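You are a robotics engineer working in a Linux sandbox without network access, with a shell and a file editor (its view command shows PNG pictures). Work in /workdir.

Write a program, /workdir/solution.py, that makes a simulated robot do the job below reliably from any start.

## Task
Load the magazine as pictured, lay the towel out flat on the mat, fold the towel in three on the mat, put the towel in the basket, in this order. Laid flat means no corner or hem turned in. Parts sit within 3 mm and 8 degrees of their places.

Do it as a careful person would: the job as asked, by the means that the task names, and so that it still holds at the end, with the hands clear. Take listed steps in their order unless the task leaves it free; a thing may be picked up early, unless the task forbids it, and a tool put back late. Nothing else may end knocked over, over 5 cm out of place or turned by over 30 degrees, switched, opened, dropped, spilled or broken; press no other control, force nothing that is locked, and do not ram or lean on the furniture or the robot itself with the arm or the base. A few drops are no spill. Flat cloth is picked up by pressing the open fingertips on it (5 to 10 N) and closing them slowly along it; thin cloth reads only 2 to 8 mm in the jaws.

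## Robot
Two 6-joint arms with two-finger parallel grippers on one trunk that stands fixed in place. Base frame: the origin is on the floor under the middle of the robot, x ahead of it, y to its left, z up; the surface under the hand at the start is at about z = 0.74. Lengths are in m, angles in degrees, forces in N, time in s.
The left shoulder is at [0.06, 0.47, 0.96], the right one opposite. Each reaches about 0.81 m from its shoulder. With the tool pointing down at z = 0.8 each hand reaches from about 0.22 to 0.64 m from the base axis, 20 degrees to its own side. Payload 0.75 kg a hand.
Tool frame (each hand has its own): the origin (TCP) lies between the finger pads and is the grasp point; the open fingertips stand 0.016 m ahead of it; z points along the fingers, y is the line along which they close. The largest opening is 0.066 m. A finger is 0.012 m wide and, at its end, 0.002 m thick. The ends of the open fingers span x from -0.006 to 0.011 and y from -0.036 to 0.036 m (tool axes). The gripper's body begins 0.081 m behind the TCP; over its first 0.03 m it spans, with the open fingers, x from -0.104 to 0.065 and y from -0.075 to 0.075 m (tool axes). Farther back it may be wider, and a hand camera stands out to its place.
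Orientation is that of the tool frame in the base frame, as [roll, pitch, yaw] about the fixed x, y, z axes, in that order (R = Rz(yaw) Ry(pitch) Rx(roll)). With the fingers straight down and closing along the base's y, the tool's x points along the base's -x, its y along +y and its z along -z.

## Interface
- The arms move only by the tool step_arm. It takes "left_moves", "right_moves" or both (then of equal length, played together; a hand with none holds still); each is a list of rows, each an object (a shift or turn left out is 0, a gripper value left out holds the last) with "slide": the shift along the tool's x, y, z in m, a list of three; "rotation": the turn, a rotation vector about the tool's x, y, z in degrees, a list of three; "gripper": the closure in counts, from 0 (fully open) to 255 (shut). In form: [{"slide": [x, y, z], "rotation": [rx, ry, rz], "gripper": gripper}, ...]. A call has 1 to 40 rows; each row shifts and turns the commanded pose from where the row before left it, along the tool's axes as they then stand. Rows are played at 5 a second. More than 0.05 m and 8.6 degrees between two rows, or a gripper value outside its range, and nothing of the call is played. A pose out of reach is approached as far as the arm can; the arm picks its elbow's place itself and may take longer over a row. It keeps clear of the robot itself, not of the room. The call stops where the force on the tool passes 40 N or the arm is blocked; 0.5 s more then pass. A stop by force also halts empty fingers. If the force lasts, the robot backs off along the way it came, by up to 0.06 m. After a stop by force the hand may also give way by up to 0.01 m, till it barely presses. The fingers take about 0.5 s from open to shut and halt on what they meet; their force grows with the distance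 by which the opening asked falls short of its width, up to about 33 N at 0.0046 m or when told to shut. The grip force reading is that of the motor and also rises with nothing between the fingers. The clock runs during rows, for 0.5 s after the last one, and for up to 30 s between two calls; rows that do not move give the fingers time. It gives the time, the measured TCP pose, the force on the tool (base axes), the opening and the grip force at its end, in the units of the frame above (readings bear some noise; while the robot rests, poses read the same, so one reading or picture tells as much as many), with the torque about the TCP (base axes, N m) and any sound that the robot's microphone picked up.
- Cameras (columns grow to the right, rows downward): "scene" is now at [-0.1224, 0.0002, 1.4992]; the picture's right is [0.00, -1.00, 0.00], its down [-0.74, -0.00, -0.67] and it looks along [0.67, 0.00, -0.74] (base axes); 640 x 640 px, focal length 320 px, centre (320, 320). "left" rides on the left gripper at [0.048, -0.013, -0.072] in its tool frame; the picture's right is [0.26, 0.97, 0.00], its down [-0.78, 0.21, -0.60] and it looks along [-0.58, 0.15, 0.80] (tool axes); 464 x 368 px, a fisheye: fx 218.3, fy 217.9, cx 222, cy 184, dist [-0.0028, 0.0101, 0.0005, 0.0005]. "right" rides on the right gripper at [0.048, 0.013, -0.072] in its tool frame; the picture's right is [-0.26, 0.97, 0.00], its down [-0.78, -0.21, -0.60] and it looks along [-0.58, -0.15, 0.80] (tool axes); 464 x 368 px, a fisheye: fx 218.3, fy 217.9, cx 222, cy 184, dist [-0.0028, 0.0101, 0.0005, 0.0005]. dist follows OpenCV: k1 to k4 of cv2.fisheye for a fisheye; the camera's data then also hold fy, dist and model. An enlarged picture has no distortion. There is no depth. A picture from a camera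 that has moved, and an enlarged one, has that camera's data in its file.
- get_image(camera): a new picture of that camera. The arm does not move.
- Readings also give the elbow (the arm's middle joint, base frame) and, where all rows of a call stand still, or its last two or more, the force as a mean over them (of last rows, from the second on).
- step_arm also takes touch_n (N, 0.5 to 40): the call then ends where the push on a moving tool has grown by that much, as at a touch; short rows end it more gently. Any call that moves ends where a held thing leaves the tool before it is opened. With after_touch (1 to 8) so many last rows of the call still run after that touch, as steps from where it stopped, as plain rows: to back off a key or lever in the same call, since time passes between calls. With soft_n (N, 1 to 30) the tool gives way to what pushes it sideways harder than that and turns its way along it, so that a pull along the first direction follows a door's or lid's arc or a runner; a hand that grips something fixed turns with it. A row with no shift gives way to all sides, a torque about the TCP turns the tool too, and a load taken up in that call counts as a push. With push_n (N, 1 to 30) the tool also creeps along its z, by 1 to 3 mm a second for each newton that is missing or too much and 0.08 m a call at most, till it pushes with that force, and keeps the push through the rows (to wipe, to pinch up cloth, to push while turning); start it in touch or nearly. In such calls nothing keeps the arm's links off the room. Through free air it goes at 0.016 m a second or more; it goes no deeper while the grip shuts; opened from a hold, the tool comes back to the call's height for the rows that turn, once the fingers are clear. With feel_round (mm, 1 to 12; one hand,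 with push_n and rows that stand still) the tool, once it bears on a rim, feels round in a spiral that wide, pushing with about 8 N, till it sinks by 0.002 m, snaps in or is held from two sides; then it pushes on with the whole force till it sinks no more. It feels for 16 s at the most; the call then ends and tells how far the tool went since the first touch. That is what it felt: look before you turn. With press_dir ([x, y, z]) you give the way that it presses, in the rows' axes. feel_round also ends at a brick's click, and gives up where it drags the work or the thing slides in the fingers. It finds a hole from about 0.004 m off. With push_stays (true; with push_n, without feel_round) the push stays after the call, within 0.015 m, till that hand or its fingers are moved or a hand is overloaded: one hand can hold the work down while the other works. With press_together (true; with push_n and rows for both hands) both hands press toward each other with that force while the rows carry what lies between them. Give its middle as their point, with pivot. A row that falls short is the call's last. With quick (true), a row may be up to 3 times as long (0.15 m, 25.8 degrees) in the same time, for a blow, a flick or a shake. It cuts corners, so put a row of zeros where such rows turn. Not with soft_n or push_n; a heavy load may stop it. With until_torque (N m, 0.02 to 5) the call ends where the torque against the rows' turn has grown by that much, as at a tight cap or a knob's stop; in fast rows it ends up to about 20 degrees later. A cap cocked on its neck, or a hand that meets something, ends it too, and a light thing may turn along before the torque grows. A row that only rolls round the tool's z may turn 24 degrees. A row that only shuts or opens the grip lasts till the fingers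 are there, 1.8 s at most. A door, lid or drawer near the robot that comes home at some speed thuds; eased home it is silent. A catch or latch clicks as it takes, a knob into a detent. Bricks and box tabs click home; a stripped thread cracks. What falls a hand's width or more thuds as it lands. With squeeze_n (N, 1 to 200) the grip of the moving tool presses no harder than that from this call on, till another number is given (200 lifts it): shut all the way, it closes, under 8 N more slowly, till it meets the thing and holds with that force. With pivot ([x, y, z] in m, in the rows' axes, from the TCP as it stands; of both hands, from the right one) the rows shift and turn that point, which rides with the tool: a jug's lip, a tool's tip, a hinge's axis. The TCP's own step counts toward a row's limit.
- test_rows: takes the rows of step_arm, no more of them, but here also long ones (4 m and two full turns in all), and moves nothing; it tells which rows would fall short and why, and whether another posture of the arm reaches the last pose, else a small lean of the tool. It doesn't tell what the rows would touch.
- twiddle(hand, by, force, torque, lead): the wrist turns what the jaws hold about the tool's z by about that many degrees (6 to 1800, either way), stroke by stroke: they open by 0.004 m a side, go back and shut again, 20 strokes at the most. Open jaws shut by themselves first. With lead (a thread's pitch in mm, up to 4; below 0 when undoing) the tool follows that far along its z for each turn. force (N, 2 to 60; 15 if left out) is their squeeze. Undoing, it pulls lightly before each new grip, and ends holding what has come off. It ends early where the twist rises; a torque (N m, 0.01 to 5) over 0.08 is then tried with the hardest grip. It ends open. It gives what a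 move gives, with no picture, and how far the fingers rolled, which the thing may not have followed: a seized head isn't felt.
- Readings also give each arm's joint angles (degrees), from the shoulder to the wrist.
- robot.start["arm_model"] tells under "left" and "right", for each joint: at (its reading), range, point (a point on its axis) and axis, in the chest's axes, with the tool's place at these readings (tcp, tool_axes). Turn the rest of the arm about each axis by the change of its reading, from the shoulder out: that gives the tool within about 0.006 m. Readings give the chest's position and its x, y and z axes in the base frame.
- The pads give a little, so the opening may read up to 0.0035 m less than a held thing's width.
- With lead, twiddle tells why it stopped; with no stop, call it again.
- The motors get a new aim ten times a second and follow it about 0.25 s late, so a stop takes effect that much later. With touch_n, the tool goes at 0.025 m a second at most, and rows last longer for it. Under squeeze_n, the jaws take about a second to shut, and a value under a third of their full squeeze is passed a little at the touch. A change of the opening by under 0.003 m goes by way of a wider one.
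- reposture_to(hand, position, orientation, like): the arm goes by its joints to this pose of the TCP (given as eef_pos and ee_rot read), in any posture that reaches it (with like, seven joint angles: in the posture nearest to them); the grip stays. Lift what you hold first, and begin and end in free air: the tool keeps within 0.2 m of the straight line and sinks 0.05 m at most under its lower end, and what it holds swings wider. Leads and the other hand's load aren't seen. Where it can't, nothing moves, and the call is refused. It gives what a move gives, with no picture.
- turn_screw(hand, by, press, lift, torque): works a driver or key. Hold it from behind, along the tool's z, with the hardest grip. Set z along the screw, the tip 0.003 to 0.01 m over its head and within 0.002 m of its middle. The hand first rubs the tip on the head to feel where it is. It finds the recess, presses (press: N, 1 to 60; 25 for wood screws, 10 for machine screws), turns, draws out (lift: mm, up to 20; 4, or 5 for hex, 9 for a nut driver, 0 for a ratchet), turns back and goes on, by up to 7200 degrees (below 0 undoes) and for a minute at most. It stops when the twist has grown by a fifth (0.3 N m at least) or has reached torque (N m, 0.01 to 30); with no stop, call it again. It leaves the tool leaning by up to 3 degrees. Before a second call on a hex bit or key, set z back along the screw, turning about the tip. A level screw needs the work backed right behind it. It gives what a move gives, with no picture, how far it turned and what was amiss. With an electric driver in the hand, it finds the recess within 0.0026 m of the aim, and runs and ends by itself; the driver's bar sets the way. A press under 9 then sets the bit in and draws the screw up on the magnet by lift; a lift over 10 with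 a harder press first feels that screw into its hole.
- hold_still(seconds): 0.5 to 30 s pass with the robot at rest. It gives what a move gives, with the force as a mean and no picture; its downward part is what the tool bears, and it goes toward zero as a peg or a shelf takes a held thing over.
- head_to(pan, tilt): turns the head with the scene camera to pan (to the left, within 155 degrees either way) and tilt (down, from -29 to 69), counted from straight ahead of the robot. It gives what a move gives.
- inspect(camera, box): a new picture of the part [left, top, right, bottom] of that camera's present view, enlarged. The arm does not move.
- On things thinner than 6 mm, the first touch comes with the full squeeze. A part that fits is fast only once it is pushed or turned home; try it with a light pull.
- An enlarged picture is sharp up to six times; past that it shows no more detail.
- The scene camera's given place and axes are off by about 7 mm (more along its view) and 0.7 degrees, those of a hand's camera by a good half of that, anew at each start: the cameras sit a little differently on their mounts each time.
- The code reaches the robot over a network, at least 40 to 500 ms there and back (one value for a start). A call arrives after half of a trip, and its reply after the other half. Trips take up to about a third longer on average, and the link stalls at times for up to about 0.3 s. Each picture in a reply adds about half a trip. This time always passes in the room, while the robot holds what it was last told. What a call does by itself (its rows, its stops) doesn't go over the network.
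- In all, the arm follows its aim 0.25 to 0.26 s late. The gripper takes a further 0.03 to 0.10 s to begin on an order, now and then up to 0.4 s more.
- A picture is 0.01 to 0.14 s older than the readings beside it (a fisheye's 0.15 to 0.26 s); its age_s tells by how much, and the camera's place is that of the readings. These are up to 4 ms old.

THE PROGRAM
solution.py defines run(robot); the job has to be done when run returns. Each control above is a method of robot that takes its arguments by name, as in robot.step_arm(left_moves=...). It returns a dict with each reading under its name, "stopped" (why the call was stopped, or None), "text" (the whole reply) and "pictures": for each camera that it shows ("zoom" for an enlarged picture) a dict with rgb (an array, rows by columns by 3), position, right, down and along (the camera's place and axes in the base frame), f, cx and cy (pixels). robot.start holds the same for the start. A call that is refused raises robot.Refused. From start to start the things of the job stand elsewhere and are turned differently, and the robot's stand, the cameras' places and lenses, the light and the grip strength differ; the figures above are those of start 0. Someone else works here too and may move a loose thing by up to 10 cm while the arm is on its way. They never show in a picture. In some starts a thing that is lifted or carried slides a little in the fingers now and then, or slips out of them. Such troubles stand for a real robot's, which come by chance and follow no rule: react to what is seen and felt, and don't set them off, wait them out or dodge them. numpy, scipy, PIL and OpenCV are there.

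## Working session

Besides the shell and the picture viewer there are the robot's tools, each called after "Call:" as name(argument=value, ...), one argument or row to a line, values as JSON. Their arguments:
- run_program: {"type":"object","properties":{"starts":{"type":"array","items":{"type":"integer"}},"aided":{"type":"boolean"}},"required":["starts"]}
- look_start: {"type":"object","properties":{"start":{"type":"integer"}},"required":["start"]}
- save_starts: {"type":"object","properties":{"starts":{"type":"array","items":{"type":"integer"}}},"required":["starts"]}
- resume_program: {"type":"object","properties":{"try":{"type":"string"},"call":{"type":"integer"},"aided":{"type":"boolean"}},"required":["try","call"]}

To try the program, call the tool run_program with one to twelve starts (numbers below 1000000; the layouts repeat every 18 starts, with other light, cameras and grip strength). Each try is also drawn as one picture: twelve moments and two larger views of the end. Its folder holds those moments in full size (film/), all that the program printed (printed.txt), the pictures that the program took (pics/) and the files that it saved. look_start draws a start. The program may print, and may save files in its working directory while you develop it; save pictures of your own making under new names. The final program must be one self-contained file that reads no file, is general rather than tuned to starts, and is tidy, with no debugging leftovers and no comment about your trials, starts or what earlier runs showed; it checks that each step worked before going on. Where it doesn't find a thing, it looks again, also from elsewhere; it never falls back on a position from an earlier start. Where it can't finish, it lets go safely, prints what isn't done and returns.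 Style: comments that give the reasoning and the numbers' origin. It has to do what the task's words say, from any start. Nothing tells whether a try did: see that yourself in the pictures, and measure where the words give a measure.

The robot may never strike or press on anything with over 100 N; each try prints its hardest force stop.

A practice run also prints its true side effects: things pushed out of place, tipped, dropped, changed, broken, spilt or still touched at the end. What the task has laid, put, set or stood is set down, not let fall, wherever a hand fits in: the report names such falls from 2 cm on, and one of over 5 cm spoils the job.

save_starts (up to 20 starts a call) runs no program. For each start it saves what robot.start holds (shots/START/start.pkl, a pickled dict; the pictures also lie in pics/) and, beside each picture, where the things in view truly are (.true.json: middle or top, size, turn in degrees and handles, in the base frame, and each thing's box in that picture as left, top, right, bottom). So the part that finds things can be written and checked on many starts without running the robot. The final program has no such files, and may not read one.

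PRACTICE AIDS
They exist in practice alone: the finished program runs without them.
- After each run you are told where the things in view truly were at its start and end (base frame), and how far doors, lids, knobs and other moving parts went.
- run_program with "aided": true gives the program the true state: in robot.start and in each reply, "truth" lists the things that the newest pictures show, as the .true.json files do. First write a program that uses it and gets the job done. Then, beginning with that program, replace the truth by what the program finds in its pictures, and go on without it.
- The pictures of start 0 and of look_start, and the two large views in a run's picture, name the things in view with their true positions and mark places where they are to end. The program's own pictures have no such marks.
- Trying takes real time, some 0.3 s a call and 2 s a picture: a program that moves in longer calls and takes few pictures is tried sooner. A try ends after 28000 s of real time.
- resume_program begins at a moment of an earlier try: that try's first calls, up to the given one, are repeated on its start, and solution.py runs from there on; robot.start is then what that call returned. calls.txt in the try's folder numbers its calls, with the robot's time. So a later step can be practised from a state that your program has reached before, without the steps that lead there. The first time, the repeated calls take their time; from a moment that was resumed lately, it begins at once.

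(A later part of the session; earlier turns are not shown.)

```bash
cd /workdir; cat src/a_geometry.py src/b_arm.py
```

```text
import re

import cv2
import numpy as np
from scipy import ndimage
from scipy.optimize import least_squares
from scipy.spatial.distance import cdist
from scipy.spatial.transform import Rotation

# ----------------------------------------------------------------------------
# Geometry and cameras
# ----------------------------------------------------------------------------

TABLE_Z = 0.740                 # the task gives the working surface's height
MAT_Z = TABLE_Z + 0.004         # the mat is a 4 mm sheet ...
MAT_SIDE = 0.36                 # ... and square, which makes it the calibration target
UP = np.array([0.0, 0.0, 1.0])
DOWN = np.diag([-1.0, 1.0, -1.0])   # fingers straight down, closing along the base's y


class Trouble(Exception):
    """A step could not be done or did not work."""


class OutOfReach(Trouble):
    """The arm has no posture for a pose."""


def norm(v, axis=-1):
    return np.linalg.norm(v, axis=axis)


def unit(v):
    v = np.asarray(v, float)
    return v / np.maximum(norm(v), 1e-12)[..., None]


def at_height(p, z):
    return np.array([p[0], p[1], z])


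def raised(pose, height):
    return pose[0] + height * UP, pose[1]


def heading(v):
    """Direction of a vector on the table, in degrees."""
    return np.degrees(np.arctan2(v[1], v[0]))


def direction(angle):
    return np.array([np.cos(np.radians(angle)), np.sin(np.radians(angle)), 0.0])


def wrap(angle, period=360):
    return (angle + period / 2) % period - period / 2


def turn(vector):
    """Rotation matrix of a rotation vector in radians."""
    return cv2.Rodrigues(np.asarray(vector, float))[0]


def turn_vector(R):
    return Rotation.from_matrix(R).as_rotvec()


def rot_y(a):
    c, s = np.cos(a), np.sin(a)
    return np.array([[c, 0, s], [0, 1, 0], [-s, 0, c]])


def rot_z(a):
    c, s = np.cos(a), np.sin(a)
    return np.array([[c, -s, 0], [s, c, 0], [0, 0, 1]])


def pointing(yaw, lean=0.0):
    """Tool axes with level jaws: the hand's camera looks towards `yaw`, and the
    fingers lean from straight down towards that side by `lean` (degrees)."""
    return rot_z(np.radians(yaw)) @ rot_y(np.radians(-lean)) @ DOWN


def yaw_of(R):
    """The yaw that tool axes have when their fingers are swung straight down."""
    return heading(R[:, 1] - R[2, 1] / (R[2, 2] - 1) * R[:, 2]) - 90


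def sample(image, pixels):
    """Bilinear samples of an image at any array of (column, row); 0 outside."""
    flat = pixels.reshape(-1, 2).astype(np.float32)
    count = len(flat)
    grid = np.vstack([flat, np.zeros((1024 - count % 1024, 2), np.float32)]).reshape(-1, 1024, 2)
    out = cv2.remap(image, grid, None, cv2.INTER_LINEAR)
    return out.reshape(-1, *image.shape[2:])[:count].reshape(pixels.shape[:-1] + image.shape[2:])


def blur(image, sigma):
    return cv2.GaussianBlur(image.astype(np.float32), (0, 0), sigma)


def disc(radius):
    return cv2.getStructuringElement(cv2.MORPH_ELLIPSE, (2 * radius + 1, 2 * radius + 1))


def outlines(mask):
    found = cv2.findContours(mask.astype(np.uint8), cv2.RETR_EXTERNAL, cv2.CHAIN_APPROX_NONE)[0]
    return [c[:, 0] for c in sorted(found, key=cv2.contourArea, reverse=True)]


def robust(residuals):
    """Residuals whose squares sum to the Cauchy loss, so that outliers count little."""
    return np.sign(residuals) * np.sqrt(np.log1p(residuals ** 2))


class View:
    """A picture with its camera: place p, axes R (columns: right, down, along) and lens."""

    def __init__(self, picture):
        self.rgb = np.asarray(picture["rgb"], np.uint8)
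        self.p = np.array(picture["position"], float)
        u, _, vt = np.linalg.svd(np.array([picture[k] for k in ("right", "down", "along")], float).T)
        self.R = u @ vt
        self.f = np.array([picture["f"], picture.get("fy", picture["f"])], float)
        # The given centre counts from the picture's corner, arrays from the first pixel's middle.
        self.c = np.array([picture["cx"], picture["cy"]], float) - 0.5
        self.dist = picture["dist"] if picture.get("model") == "fisheye" else None

    def _stretch(self, angle):
        k, s = self.dist, angle * angle
        return 1 + s * (k[0] + s * (k[1] + s * (k[2] + s * k[3])))

    def project(self, points):
        q = (np.asarray(points, float) - self.p) @ self.R
        if self.dist is None:
            return self.c + self.f * q[..., :2] / np.maximum(q[..., 2:], 1e-4)
        r = np.maximum(norm(q[..., :2]), 1e-9)
        angle = np.arctan2(r, q[..., 2])
        return self.c + self.f * q[..., :2] * (angle * self._stretch(angle) / r)[..., None]

    def bearings(self, pixels):
        """Unit rays through pixels, in the camera's own axes."""
        m = (np.asarray(pixels, float) - self.c) / self.f
        if self.dist is None:
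            return unit(np.concatenate([m, np.ones_like(m[..., :1])], -1))
        r = np.maximum(norm(m), 1e-9)
        angle = r
        for _ in range(6):
            angle = r / self._stretch(angle)
        return np.concatenate([m * (np.sin(angle) / r)[..., None], np.cos(angle)[..., None]], -1)

    def rays(self, pixels):
        return self.bearings(pixels) @ self.R.T

    def on_plane(self, pixels, z):
        """Where the rays through pixels meet the level plane at height z."""
        d = self.rays(pixels)
        return self.p + d * ((z - self.p[2]) / d[..., 2])[..., None]

    def inside(self, pixels, margin=0):
        size = np.array(self.rgb.shape[1::-1])
        return np.all((pixels >= margin) & (pixels <= size - 1 - margin), axis=-1)


class Plan:
    """A square grid on a level plane, for redrawing a picture as seen from above."""

    def __init__(self, centre, half, cell):
        self.cell = cell
        self.size = int(round(2 * half / cell)) + 1
        self.origin = np.array([centre[0] - half, centre[1] - half])

    def points(self, cells, z):
        cells = np.asarray(cells, float)
        return np.concatenate([self.origin + cells * self.cell, np.full_like(cells[..., :1], z)], -1)

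    def cells(self, points):
        return (np.asarray(points, float)[..., :2] - self.origin) / self.cell

    def grid(self, z):
        return self.points(np.dstack(np.meshgrid(np.arange(self.size), np.arange(self.size))), z)

    def draw(self, view, z, image=None):
        pixels = view.project(self.grid(z)).astype(np.float32)
        return cv2.remap(view.rgb if image is None else image, pixels, None, cv2.INTER_LINEAR)


class Rectangle:
    """A level rectangle: its middle, the heading of its first side and both side lengths."""

    def __init__(self, centre, yaw, size):
        self.centre, self.yaw, self.size = np.array(centre, float), yaw, np.array(size, float)
        self.axes = np.array([direction(yaw), direction(yaw + 90)])

    def point(self, local):
        return self.centre + np.asarray(local, float) @ self.axes

    def local(self, points):
        return (np.asarray(points, float) - self.centre) @ self.axes.T

    def corners(self):
        return self.point(np.array([[1, 1], [1, -1], [-1, -1], [-1, 1]]) * self.size / 2)

    def outside(self, points):
        """How far points lie outside the rectangle; below 0 inside."""
        return np.max(np.abs(self.local(points)) - self.size / 2, axis=-1)


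# ----------------------------------------------------------------------------
# The arms
# ----------------------------------------------------------------------------

# All poses below are those of the point between the finger ends. In the tool's axes the
# ends stand 0.016 ahead of the TCP and span x from -0.006 to 0.011 (robot's data).
FINGER_END = np.array([0.0025, 0.0, 0.016])
CAMERA_MOUNT = np.array([0.0483, -0.0128, -0.0724])     # the left hand's; the right's is mirrored
MAX_OPENING = 0.066
ROW_TIME = 0.2


class Arm:
    """Kinematics of one arm, and the errors that lie between its readings and its true pose.

    Joint angles are in radians and signed alike for both arms, so that the tool's axes are
    Rz(a0) Ry(a1 + a2) Rz(a3) Ry(a4) Rz(a5).
    """

    def __init__(self, name, start):
        model = start["arm_model"][name]
        used = [0, 1, 3, 4, 5, 6]           # the model's third joint is a fixed dummy
        self.name, self.side = name, 1 if name == "left" else -1
        self.signs = np.array([-self.side, 1, 1, -self.side, 1, -self.side])
        self.limits = np.sort(np.radians(np.array(model["range"])[used]) * self.signs[:, None], axis=1)
        shoulder, elbow, wrist = (np.array(model["point"][j]) for j in (1, 3, 5))
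        self.shoulder = shoulder + start["chest position"]
        self.upper, self.fore = norm(elbow - shoulder), norm(wrist - elbow)
        self.hand = norm(np.array(model["tcp"]) - wrist)
        # The upper arm is cranked: it leans further than the shoulder's angle says.
        forward = direction(self.signs[0] * model["at"][0])
        self.crank = (np.arctan2((elbow - shoulder) @ forward, (elbow - shoulder)[2])
                      - np.radians(model["at"][1]))
        # Stay 12 degrees short of the stretched elbow, where small errors have no answer.
        self.limits[2, 0] = self.crank + np.radians(12)
        self.offsets = np.zeros(6)          # true minus read joint angles
        self.shift = np.zeros(3)            # the shoulder's error in the mat's frame
        self.mount = np.zeros(6)            # the camera's error on its mount (shift, turn)
        # The TCP's reading is about a millimetre off the place that is given for the camera
        # on its mount; it is brought into line with that.
        self.bias, self.camera = np.zeros(3), View(start["pictures"][name])
        self.read(start)
        self.bias = self.tcp[0] + self.tcp[1] @ (CAMERA_MOUNT * [1, self.side, 1]) - self.camera.p
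        self.read(start)
        # From here on this is the camera in the tool's axes.
        self.camera.p, self.camera.R = CAMERA_MOUNT * [1, self.side, 1] - FINGER_END, self.tcp[1].T @ self.camera.R
        self.command = self.chain(self.joints)[:2]      # the pose that the rows build on
        self.goal = self.joints + self.offsets          # the true joints last aimed for
        self.drift = np.zeros(6)            # the way each joint last moved, -1 to 1
        self.trim = np.zeros(6)             # what fine positioning has added to the command

    def read(self, reply):
        coarse = np.radians(np.delete(reply[self.name + "_joint angles"], 2)) * self.signs
        R = Rotation.from_euler("xyz", reply[self.name + "_ee_rot"], degrees=True).as_matrix()
        self.tcp = reply[self.name + "_eef_pos"] - self.bias, R
        # The pose is read more finely than the joints: one least-squares step carries that over.
        p, R_coarse, axes, points = self.chain(coarse)
        jacobian = np.vstack([np.cross(axes, p - points).T / 1e-4, axes.T / 1e-3, np.eye(6) / 1e-3])
        error = np.r_[(self.tcp[0] - p) / 1e-4, turn_vector(R @ R_coarse.T) / 1e-3, np.zeros(6)]
        self.joints = coarse + np.linalg.lstsq(jacobian, error, rcond=None)[0]
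        self.opening = reply[self.name + "_grip_width"]
        self.force = np.array(reply[self.name + "_contact_force"], float)

    def chain(self, a):
        """TCP, tool axes, and each joint's axis with a point on it."""
        waist = rot_z(a[0])
        fore = waist @ rot_y(a[1] + a[2])
        rolled = fore @ rot_z(a[3])
        R = rolled @ rot_y(a[4]) @ rot_z(a[5])
        elbow = self.shoulder + self.upper * (waist @ rot_y(a[1] + self.crank))[:, 2]
        wrist = elbow + self.fore * fore[:, 2]
        axes = np.array([UP, waist[:, 1], waist[:, 1], fore[:, 2], rolled[:, 1], R[:, 2]])
        points = np.array([self.shoulder, self.shoulder, elbow, wrist, wrist, wrist])
        return wrist + self.hand * R[:, 2], R, axes, points

    def pose_of(self, true_joints):
        p, R = self.chain(true_joints)[:2]
        return p + self.shift + R @ FINGER_END, R

    def pose(self):
        """Where the finger ends truly are."""
        return self.pose_of(self.joints + self.offsets)

    def aim(self):
        """Where the finger ends were last sent."""
        return self.pose_of(self.goal)

    def solve(self, p, R, near=None):
        """True joints for a pose. The wrist's posture is the one nearest to `near`;
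        without it, the one with the forearm rolled least."""
        reach = np.asarray(p, float) - R @ FINGER_END - self.hand * R[:, 2] - self.shift - self.shoulder
        cosine = (reach @ reach - self.upper ** 2 - self.fore ** 2) / (2 * self.upper * self.fore)
        if abs(cosine) >= 1:
            raise OutOfReach("the %s arm is too short" % self.name)
        bend = np.arccos(cosine)
        lean = (np.arctan2(norm(reach[:2]), reach[2])
                - np.arctan2(self.fore * np.sin(bend), self.upper + self.fore * cosine))
        waist = np.arctan2(reach[1], reach[0])
        W = (rot_z(waist) @ rot_y(lean + bend)).T @ R
        a = np.array([waist, lean - self.crank, bend + self.crank, np.arctan2(W[1, 2], W[0, 2]),
                      np.arccos(np.clip(W[2, 2], -1, 1)), np.arctan2(W[2, 1], -W[2, 0])])
        both = a, wrap(a * [1, 1, 1, 1, -1, 1] + [0, 0, 0, np.pi, 0, np.pi], 2 * np.pi)
        if near is None:
            a = min(both, key=lambda b: abs(b[3]))
        else:
            a = min((near + wrap(b - near, 2 * np.pi) for b in both), key=lambda b: norm(b - near))
        # A few degrees are kept free for the friction allowance; the shoulder sags towards its end.
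        margin = np.radians([4, 1, 0, 4, 4, 4])
        if np.any(a - self.offsets < self.limits[:, 0] + margin) or np.any(a - self.offsets > self.limits[:, 1] - margin):
            raise OutOfReach("a joint of the %s arm is at its end" % self.name)
        return a

    def reaches(self, p, R):
        try:
            self.solve(p, R)
        except OutOfReach:
            return False
        return True

    def leaned_out(self, p, R, most=50):
        """R with the fingers leaned away from the shoulder just enough to reach p, or None.
        1 cm of reach is kept in hand for corrections."""
        outward = unit(at_height(p - self.shoulder, 0))
        for lean in range(0, most + 1, 2):
            leaned = turn(np.radians(lean) * np.cross(outward, UP)) @ R
            if self.reaches(p + 0.01 * outward, leaned):
                return leaned
        return None

    def lag(self, a, drift):
        """Command minus resting angle for joints that have moved the way `drift` says.

        A joint sags under the weight beyond it (link masses estimated from the arm's size) and
        sticks within a band that grows with that load. The degrees below are a linear fit of
        the resting errors to that torque and the direction of approach.
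        """
        p, R, axes, points = self.chain(a)
        weights = [(0.8, (points[1] + points[2]) / 2), (0.7, (points[2] + points[3]) / 2), (0.9, p - 0.13 * R[:, 2])]
        load = np.array([sum(9.81 * mass * (axes[j] @ np.cross(points[j] - centre, UP))
                             for mass, centre in weights[min(max(j, 1), 3) - 1:]) for j in range(6)])
        middle = np.array([0, -0.09, -0.34, 0, 0.05, 0]) - [0, 0.183, 0, 2.0, 0.7, 0] * load
        band = np.array([0.15, 0.5, 0.37, 0.05, 0.17, 0.15]) + [0, 0.085, 0, 0, 0, 0] * np.abs(load)
        return np.radians(middle + drift * band)

    def command_for(self, true_joints, drift):
        """The TCP command that brings the arm to rest at these joints."""
        a = true_joints - self.offsets + self.lag(true_joints, drift) + self.trim
        a[2] = max(a[2], self.crank + np.radians(9))
        return self.chain(a)[:2]

    def place_camera(self, p, R, joints, errors=None):
        """A hand camera's true place and axes from those that were read at `joints`."""
        offsets, shift, mount = errors or (self.offsets, self.shift, self.mount)
        (p0, R0), (p1, R1) = self.chain(joints)[:2], self.chain(joints + offsets)[:2]
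        change = R1 @ R0.T
        return p1 + shift + change @ (p + R @ mount[:3] - p0), change @ R @ turn(mount[3:])


def rows_between(start, end, count, opening):
    """`count` equal rows that carry the commanded pose from `start` to `end`."""
    (p0, R), (p1, R1) = start, end
    spin = turn_vector(R.T @ R1) / count
    grip = {} if opening is None else {"gripper": int(np.clip(round(255 * (1 - opening / MAX_OPENING)), 0, 255))}
    rows = []
    for _ in range(count):
        # Rounded, so that a row which is meant to stand still does.
        rows.append({"slide": (R.T @ (p1 - p0) / count).round(7).tolist(), "rotation": np.degrees(spin).round(5).tolist(), **grip})
        R = R @ turn(spin)
    return rows


class Rig:
    """The robot, moved and seen in true coordinates."""

    def __init__(self, robot):
        self.robot = robot
        self.left, self.right = Arm("left", robot.start), Arm("right", robot.start)
        self.arms = (self.left, self.right)
        self.scene = None                   # the latest whole picture of the head's camera
        self.head_fix = np.zeros(3), np.eye(3)
        self.reply = robot.start

    def other(self, arm):
        return self.right if arm is self.left else self.left

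    def take(self, reply):
        self.reply = reply
        for arm in self.arms:
            arm.read(reply)
        return reply

    # --- motion ---

    def anchor(self, arm, joints=None):
        """Make the commanded pose known again, by sending the arm to where it is, or to true joints."""
        joints, arm.trim = arm.joints + arm.offsets if joints is None else joints, np.zeros(6)
        p, R = arm.command_for(joints, np.zeros(6))
        self.take(self.robot.reposture_to(
            hand=arm.name, position=p.tolist(),
            orientation=Rotation.from_matrix(R).as_euler("xyz", degrees=True).tolist(),
            like=np.insert(np.degrees((joints - arm.offsets) * arm.signs), 2, 0).tolist()))
        arm.command, arm.goal, arm.drift = (p, R), joints, np.zeros(6)

    def leg(self, arm, start, end, count, swing):
        """True joints along one leg: a straight line, or with `swing` even turns of the joints.
        A swing's end may name, third, the joints whose posture it is to have."""
        shares = np.arange(1, count + 1) / count
        if swing:
            return [start + share * (arm.solve(*end) - start) for share in shares]
        p0, R0 = arm.pose_of(start)
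        spin = turn_vector(R0.T @ end[1])
        path = [start]
        for share in shares:
            path.append(arm.solve(p0 + share * (end[0] - p0), R0 @ turn(share * spin), path[-1]))
        return path[1:]

    def move(self, paths, speed=0.2, swing=False, opening=None, rows=0, rest=0, persist=False):
        """Take arms through their waypoints (p, R) in step; returns why it stopped, or None.

        `opening` is set at the start, or evenly along the way if each leg is to last at least
        `rows`. `rest` rows stand still at the end.
        """
        tracks = {arm: [arm.goal] for arm in paths}
        for index in range(len(next(iter(paths.values())))):
            ends = {arm: path[index] for arm, path in paths.items()}
            count = max(rows, 1)
            for arm, end in ends.items():
                start = tracks[arm][-1]
                sweep = np.abs(self.leg(arm, start, end, 1 if swing else 6, swing)[-1] - start).max()
                # 7 degrees a row keep every joint within its speed.
                count = max(count, norm(end[0] - arm.pose_of(start)[0]) / (speed * ROW_TIME), np.degrees(sweep) / 7)
            for arm, end in ends.items():
                tracks[arm] += self.leg(arm, tracks[arm][-1], end, int(np.ceil(count)), swing)
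        for arm, track in tracks.items():
            if np.abs(track[-1] - track[0]).max() > np.radians(8):
                arm.trim = np.zeros(6)      # it holds only near the place where it was found
        last = len(track) - 1

        def opened(arm, k):
            if opening is None or k > (last if rows else 1):
                return None
            return arm.opening + (opening - arm.opening) * k / last if rows else opening

        return self.play([{arm: (track[min(k, last)], opened(arm, k)) for arm, track in tracks.items()}
                          for k in range(1, last + rest + 1)], persist)

    def go(self, arm, p, R=None, **options):
        return self.move({arm: [(np.asarray(p, float), arm.aim()[1] if R is None else R)]}, **options)

    def grip(self, arm, opening, rest):
        return self.play([{arm: (arm.goal, opening)}] + [{arm: (arm.goal, None)}] * rest)

    def play(self, steps, persist=False):
        """Turn steps {arm: (true joints, opening)} into rows, with an allowance for each joint's
        friction, and play them. The robot stops whenever something slips from between the
        fingers; with `persist`, as for cloth, the rest is played all the same."""
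        arms, lines = list(steps[0]), []
        now = {arm: (arm.command, arm.goal, arm.drift) for arm in arms}
        for index, step in enumerate(steps):
            following, parts = {}, 1
            for arm, (joints, _) in step.items():
                command, goal, drift = now[arm]
                # A joint counts as having turned round after a quarter of a degree.
                drift = np.clip(drift + np.degrees(joints - goal) / 0.125, -1, 1)
                target = arm.command_for(joints, drift)
                following[arm] = target, joints, drift
                parts = max(parts, norm(target[0] - command[0]) / 0.049,
                            np.degrees(norm(turn_vector(command[1].T @ target[1]))) / 8.4)
            rows = [rows_between(now[arm][0], following[arm][0], int(np.ceil(parts)), step[arm][1]) for arm in arms]
            lines += [(index, line) for line in zip(*rows)]
            now = following
        size = int(np.ceil(len(lines) / np.ceil(len(lines) / 40)))
        for first in range(0, len(lines), size):
            call = lines[first:first + size]
            reply = self.take(self.robot.step_arm(**{arm.name + "_moves": [line[k] for _, line in call] for k, arm in enumerate(arms)}))
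            reason = reply["stopped"] or next((text for key, text in reply.items() if re.search("short|out of reach", key)), None)
            if reason:
                for arm in arms:
                    self.anchor(arm)
                slip = re.search(r"row (\d+).*left the tool", reason)
                if persist and slip:
                    index = call[min(int(slip[1]), len(call)) - 1][0]
                    return self.play(steps[index + 1:] or steps[-1:], persist)
                return reason
        for arm in arms:
            arm.command, arm.goal, arm.drift = now[arm]
            # Past a straight wrist the robot may have chosen another posture.
            if np.abs(arm.joints + arm.offsets - arm.goal).max() > np.radians(15):
                log('POSTURE',arm.name,np.degrees(arm.goal).round(),np.degrees(arm.joints).round())
                arm.goal = arm.joints + arm.offsets
        return None

    def correct(self, arm):
        """Add what each joint still lacks to its command; good while they go on the same way."""
        arm.trim += np.clip(arm.goal - arm.offsets - arm.joints, -0.01, 0.01)

    # --- pictures ---

    def _correct(self, view, arm):
        if arm is None:
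            view.p, view.R = view.p + self.head_fix[0], self.head_fix[1] @ view.R
        else:
            view.raw = view.p, view.R, arm.joints
            view.p, view.R = arm.place_camera(*view.raw)
        return view

    def look(self, arm=None):
        """A whole picture from a hand's camera, or without an arm from the head's."""
        name = arm.name if arm else "scene"
        view = self._correct(View(self.robot.get_image(camera=name)["pictures"][name]), arm)
        if arm is None:
            self.scene = view
        return view

    def enlarge(self, box, arm=None):
        reply = self.robot.inspect(camera=arm.name if arm else "scene", box=[int(round(b)) for b in box])
        return self._correct(View(reply["pictures"]["zoom"]), arm)

    def look_at(self, points):
        """The head's enlarged picture of the smallest square that shows all these points."""
        pixels = self.scene.project(points)
        low, high = pixels.min(0), pixels.max(0)
        width = self.scene.rgb.shape[1]
        half = min((high - low).max() / 2, width / 2)
        centre = np.clip((low + high) / 2, half, width - half)
        return self.enlarge([*(centre - half), *(centre + half)])

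    def look_over(self, centre, half):
        """The head's enlarged picture of a level square."""
        return self.look_at(Rectangle(centre, 0, [2 * half, 2 * half]).corners())

    def close_up(self, arm, point, radius):
        """A hand's enlarged picture of the space around a point."""
        p, R = arm.pose()
        point = R.T @ (point - p)
        half = min(arm.camera.f[0] * radius / norm(point - arm.camera.p), 150)
        centre = np.clip(arm.camera.project(point), half, np.array(arm.camera.rgb.shape[1::-1]) - half)
        return self.enlarge([*(centre - half), *(centre + half)], arm)
```

```bash
cd /workdir; cat src/d_room.py; cat src/z_main.py
```

```text
# ----------------------------------------------------------------------------
# The things that stand on the table, and keeping the hands clear of them
# ----------------------------------------------------------------------------

# The magazine's measures, triangulated from the head's and a hand's pictures.
CUP_COUNT = 10
CUP_RING = 0.047                # from the pin to a cup's middle
CUP_OUTER, CUP_INNER = 0.0121, 0.0090
CUP_FLOOR_Z, CUP_RIM_Z = TABLE_Z + 0.023, TABLE_Z + 0.034
POST_Z, PIN_Z = TABLE_Z + 0.049, TABLE_Z + 0.074
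PLATE_SIDE, PLATE_Z = 0.137, TABLE_Z + 0.010
# The instruction card leans back, and the basket is a shallow tray (measured likewise).
CARD_WIDTH, CARD_HEIGHT, CARD_LEAN = 0.42, 0.27, np.radians(25)
BASKET_SIZE, BASKET_RIM_Z = (0.35, 0.16), TABLE_Z + 0.04
# The robot's own trunk: front and top as test_rows reports them, with 1 cm to spare.
TRUNK_X, TRUNK_Z = 0.17, 0.872


def box_points(xs, ys, zs, step=0.014):
    axes = [np.linspace(a, b, int(np.ceil((b - a) / step)) + 1) for a, b in (xs, ys, zs)]
    points = np.stack(np.meshgrid(*axes), -1).reshape(-1, 3)
    return points[np.any((points == points.min(0)) | (points == points.max(0)), axis=1)]


# The hand's body in the tool's axes, from the finger ends, as its side views show it:
# the jaws' rail, the camera, the housing opposite it, and the wrist.
HAND_BODY = np.vstack([box_points((-0.028, 0.024), (-0.077, 0.077), (-0.122, -0.088)),
                       box_points((0.035, 0.061), (-0.022, 0.022), (-0.110, -0.087)),
                       box_points((-0.118, -0.060), (-0.025, 0.025), (-0.155, -0.109)),
                       box_points((-0.042, 0.030), (-0.030, 0.030), (-0.240, -0.120), 0.03)])


def finger_points(opening):
    """Points on both wedge-shaped fingers, in the tool's axes from the finger ends."""
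    return np.array([[x, sign * (opening / 2 + y), -d] for d in np.arange(0, 0.09, 0.005) for sign in (-1, 1)
                     for x in np.linspace(-0.006 - 0.37 * min(d, 0.07), 0.006 + 0.2 * min(d, 0.07), 4)
                     for y in (0.11 * d, 0.002 + 0.42 * min(d, 0.06))])


def arm_shape(arm, joints):
    """Balls (x, y, z, radius) on an arm's hand and forearm. The forearm's radius is half the
    distance at which test_rows has two of them meet."""
    p, R = arm.pose_of(joints)
    hand = p + np.vstack([HAND_BODY, finger_points(0.03)[::3]]) @ R.T
    return np.vstack([np.insert(hand, 3, 0, axis=1), np.insert(np.linspace(*arm.chain(joints)[3][2:4], 15), 3, 0.046, axis=1)])


def apart(shape, other):
    return (cdist(shape[:, :3], other[:, :3]) - shape[:, 3:] - other[:, 3]).min()


def edge_search(view, image, points, normals, reach, signed):
    """Look across a model's outline, up to `reach` pixels, for the strongest edge.

    `normals` point out of the outline. A signed edge must get lighter that way.
    Returns the edge pixels, the normals in the picture and the edges' contrast.
    """
    pixels = view.project(points)
    tangent = unit(view.project(points + 1e-4 * np.cross(normals, points - view.p)) - pixels)
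    across = tangent[:, ::-1] * [-1, 1]
    across *= np.sign(np.sum(across * (view.project(points + 1e-4 * normals) - pixels), 1))[:, None]
    steps = np.arange(-reach - 1, reach + 1.01, 0.5)
    profile = sample(image, pixels[:, None] + steps[:, None] * across[:, None])
    slope = profile[:, 4:] - profile[:, :-4]
    slope = slope if signed else norm(slope)
    weight = np.maximum(slope - 0.7 * slope.max(1, keepdims=True), 0) ** 2
    offset = weight @ steps[2:-2] / (weight.sum(1) + 1e-9)
    return pixels + offset[:, None] * across, across, slope.max(1) * view.inside(pixels, reach + 2)


def fit_outline(view, image, outline, start, spread, reaches, contrast, signed=True):
    """Adjust a model's parameters till its outline lies on the picture's edges.

    `outline(x)` gives points and outward normals, `spread` how far each parameter is trusted,
    `reaches` the shrinking search widths in m. Returns x and the share of the outline found.
    """
    x, spread = np.array(start, float), np.array(spread, float)
    scale = view.f[0] / norm(outline(x)[0].mean(0) - view.p)        # pixels per m
    for reach in reaches:
        reach = max(reach * scale, 2.0)
        edges, across, strength = edge_search(view, image, *outline(x), reach, signed)
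        seen = strength > contrast

        def misses(x):
            return np.sum((view.project(outline(x)[0]) - edges) * across, 1)[seen]

        x = x + spread * least_squares(
            lambda step: np.r_[robust(misses(x + spread * step) / (0.25 * reach)), (x - start) / spread + step],
            np.zeros(len(x)), method="lm").x
    return x, np.sum(np.abs(misses(x)) < max(0.0004 * scale, 0.8)) / len(seen)


def place_outline(view, points, normals, reach, signed):
    """The level shift, up to `reach`, that lays an outline on the picture's edges, and the share
    of it found. A signed outline has the darker red inside; any other, some change of colour."""
    image = np.log(blur(view.rgb[..., 0] if signed else view.rgb, 1.2) + 20)
    steps = np.arange(-reach, reach + 1e-6, 0.0005)
    shifts = np.array([[a, b, 0] for a in steps for b in steps])
    inner, outer = (sample(image, view.project(points + shifts[:, None] + step * normals)) for step in (-0.0006, 0.0006))
    contrast = np.minimum(outer - inner if signed else norm(outer - inner), 0.4).mean(1)
    x, share = fit_outline(view, image, lambda x: (points + [*x, 0], normals), shifts[contrast.argmax(), :2],
                           [0.005, 0.005], (0.001, 0.001), 0.1 if signed else 0.04, signed)
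    return np.array([*x, 0]), share


def blueness(rgb):
    r, g, b = np.moveaxis(blur(rgb, 0.8), -1, 0)
    return (b - r) / (b + r + 20)


class Magazine:
    """The magazine's place. Cups are numbered counter-clockwise."""

    def __init__(self, x, y, yaw):
        self.centre, self.yaw = np.array([x, y, CUP_FLOOR_Z]), yaw
        self.cups = self.centre + CUP_RING * np.array([direction(yaw + 36 * k + 18) for k in range(CUP_COUNT)])


def cup_edges(view, magazine):
    """The dark cups' edges against the light disc: the cup of each edge point, the point's
    offset from that cup's floor, and its normal towards the light side."""
    round_ = np.array([direction(a) for a in range(0, 360, 15)])
    cups, offsets, normals = [], [], []
    for k, cup in enumerate(magazine.cups):
        facing = round_ @ unit(at_height(view.p - cup, 0))
        # Against the disc one sees the rim's far side and the foot's near side; inside a cup
        # the floor is bounded by the rim's near side and the foot's far side.
        for radius, z, outward, near in ((CUP_OUTER, CUP_RIM_Z - 0.001, 1, -1), (CUP_OUTER, CUP_FLOOR_Z + 0.001, 1, 1),
                                         (CUP_INNER - 0.0004, CUP_RIM_Z - 0.001, -1, 1), (CUP_INNER, CUP_FLOOR_Z - 0.001, -1, -1)):
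            part = round_[facing * near > 0.6]
            offsets.append(radius * part + (z - CUP_FLOOR_Z) * UP)
            normals.append(outward * part)
            cups += [k] * len(part)
    return np.array(cups), np.vstack(offsets), np.vstack(normals)


def fit_magazine(view, guess, reaches=(0.003, 0.002, 0.001, 0.001)):
    """The magazine that lays the cups' edges on the picture's, and the share of edges found."""
    cups, offsets, normals = cup_edges(view, guess)
    x, share = fit_outline(view, blur(view.rgb[..., 0], 0.8), lambda x: (Magazine(*x).cups[cups] + offsets, normals),
                           [*guess.centre[:2], guess.yaw], [0.01, 0.01, 10], reaches, 10)
    return Magazine(*x), share


def find_magazine(rig):
    """The light disc ringed with dark cups on a blue plate, on the left arm's side."""
    plan = Plan([0.55, 0.3], 0.4, 0.003)
    top = plan.draw(rig.scene, CUP_FLOOR_Z)
    light, blue = np.log(blur(top[..., 0], 0.8) + 10), blueness(top)
    offsets = np.dstack(np.meshgrid(*[np.arange(-25, 26) * plan.cell] * 2))
    radius, sector = norm(offsets), np.degrees(np.arctan2(offsets[..., 1], offsets[..., 0])) // 45 % 8

    def mean(image, where):
        return cv2.filter2D(image, -1, (where / where.sum()).astype(np.float32))

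    ring = (radius > 0.038) & (radius < 0.062)
    lightest = np.max([mean(light, ring & (sector == k)) for k in range(8)], axis=0)
    score = np.minimum(mean(light, radius < 0.03) - lightest, 4 * mean(blue, radius > 0.038) + 0.2)
    steps = np.arange(-0.016, 0.0161, 0.002)
    shifts = np.array([[a, b, 0] for a in steps for b in steps])
    for _ in range(3):
        cell = cv2.minMaxLoc(score)[3]
        centre = plan.points(cell, CUP_FLOOR_Z)
        view = rig.look_over(centre, 0.09)
        # Try places and turns around the find, and refine the one with the most contrast at its edges.
        red, best = blur(view.rgb[..., 0], 2), (-np.inf,)
        for yaw in range(-18, 18, 3):
            guess = Magazine(*centre[:2], yaw)
            cups, offsets, normals = cup_edges(view, guess)
            edges = guess.cups[cups] + offsets + shifts[:, None]
            contrast = (sample(red, view.project(edges + 0.0015 * normals))
                        - sample(red, view.project(edges - 0.0015 * normals))).mean(1)
            best = max(best, (contrast.max(), *(centre + shifts[contrast.argmax()])[:2], yaw))
        magazine, share = fit_magazine(view, Magazine(*best[1:]))
        if share > 0.28:
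            rims = np.array([direction(a) * 0.0105 + (CUP_RIM_Z - CUP_FLOOR_Z) * UP for a in range(0, 360, 30)])
            tint = sample(blueness(view.rgb), view.project(magazine.cups[:, None] + rims)).mean(1)
            magazine.blue = tint > np.median(tint)
            return magazine
        cv2.circle(score, cell, 25, -9, -1)
    raise Trouble("the magazine was not found")


def best_placing(image, plan, pattern, yaws):
    """Where, and at which turn, a pattern of weights over (along, across) fits a plan best."""
    reach = int(0.24 / plan.cell)
    offsets = np.dstack(np.meshgrid(*[np.arange(-reach, reach + 1) * plan.cell] * 2))
    best = (-np.inf,)
    for yaw in yaws:
        weights = pattern(offsets @ direction(yaw)[:2], offsets @ direction(yaw + 90)[:2]).astype(np.float32)
        _, value, _, cell = cv2.minMaxLoc(cv2.filter2D(image, -1, weights / np.abs(weights).sum()))
        best = max(best, (value, yaw, cell))
    return best[0], plan.points(best[2], TABLE_Z), best[1]


def find_card(view, mat):
    """The card's foot: a long straight step from the table to white paper, beyond the mat's middle."""
    plan = Plan([mat.centre[0] + 0.25, mat.centre[1] + 0.15], 0.45, 0.003)
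    light = np.log(blur(plan.draw(view, TABLE_Z).min(2), 0.7) + 10)
    light[plan.grid(0)[..., 0] < mat.centre[0] + 0.08] = np.median(light)
    _, centre, yaw = best_placing(light, plan, lambda u, v: np.sign(u) * (np.abs(u) < 0.009) * (np.abs(v) < CARD_WIDTH / 2),
                                  np.arange(-30, 30.1, 1.5))
    return Rectangle(centre, yaw, [0, CARD_WIDTH])


def find_basket(view):
    """The blue tray on the right arm's side, as the rectangle of its rim, or None."""
    plan = Plan([0.6, -0.42], 0.42, 0.004)
    blue = blueness(view.rgb)
    # The red towel must count as no less blue than the table, or it would pass for the tray's surround.
    blue = np.maximum(blue, np.percentile(plan.draw(view, TABLE_Z, blue), 25))
    length, width = BASKET_SIZE

    def tray(u, v):
        outside = np.maximum(np.abs(u) - length / 2, np.abs(v) - width / 2)
        return 1.0 * (outside < 0) - 1.5 * (outside > 0.015) * (outside < 0.05)

    value, centre, yaw = best_placing(plan.draw(view, BASKET_RIM_Z - 0.02, blue), plan, tray, range(-180, 0, 4))
    if value < 0.04:
        return None
    rough = Rectangle(centre, yaw, BASKET_SIZE)
    everywhere = np.dstack(np.meshgrid(*map(np.arange, view.rgb.shape[1::-1])))
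    near = rough.outside(view.on_plane(everywhere, BASKET_RIM_Z - 0.02)) < 0.035
    inside, around = np.median(blue[near]), np.percentile(blue[near], 10)
    mask = cv2.morphologyEx((near & (blue > (inside + around) / 2)).astype(np.uint8), cv2.MORPH_CLOSE, disc(3))
    seen = outlines(mask)[0]
    # The box and the blue patch must reach equally far in every direction of the picture.
    ways = np.array([direction(a)[:2] for a in range(0, 360, 5)]).T

    def misses(x):
        corners = Rectangle([x[0], x[1], TABLE_Z], x[2], BASKET_SIZE).corners()
        box = view.project(np.vstack([corners, corners + (BASKET_RIM_Z - TABLE_Z) * UP]))
        return robust(((box @ ways).max(0) - (seen @ ways).max(0)) / 2)

    x = least_squares(misses, [*centre[:2], yaw], x_scale=[0.01, 0.01, 2]).x
    return Rectangle([x[0], x[1], TABLE_Z], x[2], BASKET_SIZE)


class Room:
    """What stands on the table."""

    def __init__(self, rig, mat):
        self.mat = mat
        self.card = find_card(rig.scene, mat)
        self.magazine = find_magazine(rig)
        self.basket = find_basket(rig.scene)
        self.posts = []             # loose round things as (middle, radius, height of the top, its edge's rounding)

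    def gap(self, points, skip=None):
        """The least distance of any of the points from a thing, below 0 inside one.
        A loose thing that stands at `skip` is left out."""
        z, centre = points[:, 2], self.magazine.centre
        behind, along = self.card.local(points).T
        gaps = [np.max([(z - TABLE_Z) * np.sin(CARD_LEAN) - behind * np.cos(CARD_LEAN),
                        np.abs(along) - CARD_WIDTH / 2, z - TABLE_Z - CARD_HEIGHT], axis=0),
                np.maximum(Rectangle(centre, self.magazine.yaw, [PLATE_SIDE] * 2).outside(points), z - PLATE_Z),
                np.maximum(points[:, 0] - TRUNK_X, z - TRUNK_Z)]
        if self.basket is not None:
            gaps.append(np.maximum(np.abs(self.basket.outside(points) + 0.003) - 0.003, z - BASKET_RIM_Z))
        posts = [post for post in self.posts if skip is None or norm((post[0] - skip)[:2]) > 0.01]
        posts += [(centre, 0.062, CUP_FLOOR_Z, 0), (centre, 0.011, POST_Z, 0), (centre, 0.005, PIN_Z, 0.002)]
        for middle, radius, top, rounding in posts:
            beyond = np.array([norm((points - middle)[:, :2]) - radius, z - top]) + rounding
            gaps.append(norm(np.maximum(beyond, 0), 0) + np.minimum(beyond.max(0), 0) - rounding)
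        return np.min(gaps)

    def clearance(self, p, R, opening, skip=None):
        """How far a hand at this pose stays from everything. The body, whose place is
        known less well than the fingers', counts as 4 mm larger."""
        body = p + HAND_BODY @ R.T
        return min(self.gap(p + finger_points(opening) @ R.T, skip),
                   self.gap(body) - 0.004, body[:, 2].min() - MAT_Z - 0.004)

    def passable(self, arm, joints, poses, opening, skip=None, margin=0.002):
        """Whether an arm can go from these joints along straight lines through the poses."""
        try:
            for p, R in poses:
                p0, R0 = arm.pose_of(joints)
                spin = turn_vector(R0.T @ R)
                count = int(max(norm(p - p0) / 0.03, norm(spin) / 0.25)) + 1
                for share in np.arange(1, count + 1) / count:
                    pose = p0 + share * (p - p0), R0 @ turn(share * spin)
                    joints, before = arm.solve(*pose, joints), joints
                    if np.abs(joints - before).max() > 1 or self.clearance(*pose, opening, skip) < margin:
                        return False
        except OutOfReach:
            return False
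        return True


def travel(rig, room, arm, p, R, opening, lowest=TABLE_Z + 0.085):
    """Take an empty hand up, across and down to a pose, as low as the things in its way allow."""
    def go(pose, **options):
        reason = rig.move({arm: [pose]}, persist=True, **options)
        if reason:
            raise Trouble("a move was cut short (%s)" % reason)

    (p0, R0), other = arm.aim(), arm_shape(rig.other(arm), rig.other(arm).goal)
    if norm(p - p0) < 0.03 and norm(turn_vector(R0.T @ R)) < 0.1:
        return go((p, R), speed=0.1, opening=opening)
    for z in lowest + np.array([0, 0.05, 0.11, 0.18]):
        # Away from the table the fingers stand as the arm reaches best.
        up, over = at_height(p0, max(z, p0[2])), at_height(p, max(z, p[2]))
        ends = [(up, arm.leaned_out(up, R0)), (over, arm.leaned_out(over, R))]
        if any(end[1] is None for end in ends):
            continue
        # The joints turn evenly between the two, into the posture that leads down to the pose.
        try:
            start, end = arm.solve(*ends[0], arm.goal), rig.leg(arm, arm.solve(p, R), ends[1], 8, False)[-1]
        except OutOfReach:
            continue
        if all(room.clearance(*arm.pose_of(joints), MAX_OPENING) > 0.005 and apart(arm_shape(arm, joints), other) > 0.012
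               for joints in np.linspace(start, end, 20)[1:]):
            if up[2] > p0[2] + 0.001:
                go((*ends[0], arm.goal), speed=0.15, swing=np.abs(start - arm.goal).max() > 1)
            go((*ends[1], end), speed=0.25, swing=True, opening=opening)
            if np.abs(arm.goal - end).max() > np.radians(15):
                rig.anchor(arm, end)
            return go((p, R), speed=0.12, rest=1) if over[2] > p[2] + 0.001 else None
    raise Trouble("the %s hand has no free way" % arm.name)


def withdraw(rig, room, *arms):
    """Take empty hands out of the head's view. The farther one goes first, as the other swings out past it."""
    for arm in sorted(arms, key=lambda arm: -arm.aim()[0][0]):
        if norm(arm.aim()[0] - parked(arm)[0]) > 0.01:
            travel(rig, room, arm, *parked(arm), MAX_OPENING)


# ----------------------------------------------------------------------------
# The whole job
# ----------------------------------------------------------------------------

STEPS = {"loaded": "load the magazine", "flat": "lay the towel flat",
         "folded": "fold the towel in three", "stowed": "put the towel in the basket"}


def attempt(robot, step, *arguments):
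    """Do a step; if it gives up, say why. Returns whether it came to its end."""
    try:
        step(*arguments)
    except (Trouble, robot.Refused) as reason:
        print("Giving up, as %s." % reason)
        return False
    return True


def run(robot):
    rig, done = Rig(robot), []
    try:
        room = Room(rig, calibrate(rig))
    except (Trouble, robot.Refused) as reason:
        print("Giving up, as %s." % reason)
    else:
        loader, laundry = Loader(rig, room), Laundry(rig, room)
        loaded = attempt(robot, loader.run)
        # The towel does not depend on the magazine, so it is done in any case.
        if not attempt(robot, laundry.run, done):
            attempt(robot, laundry.give_up_hold)
        done += ["loaded"] * loaded
        attempt(robot, withdraw, rig, room, *rig.arms)
    missing = [text for step, text in STEPS.items() if step not in done]
    print("Not done: %s." % "; ".join(missing) if missing else "All four steps are done.")
```

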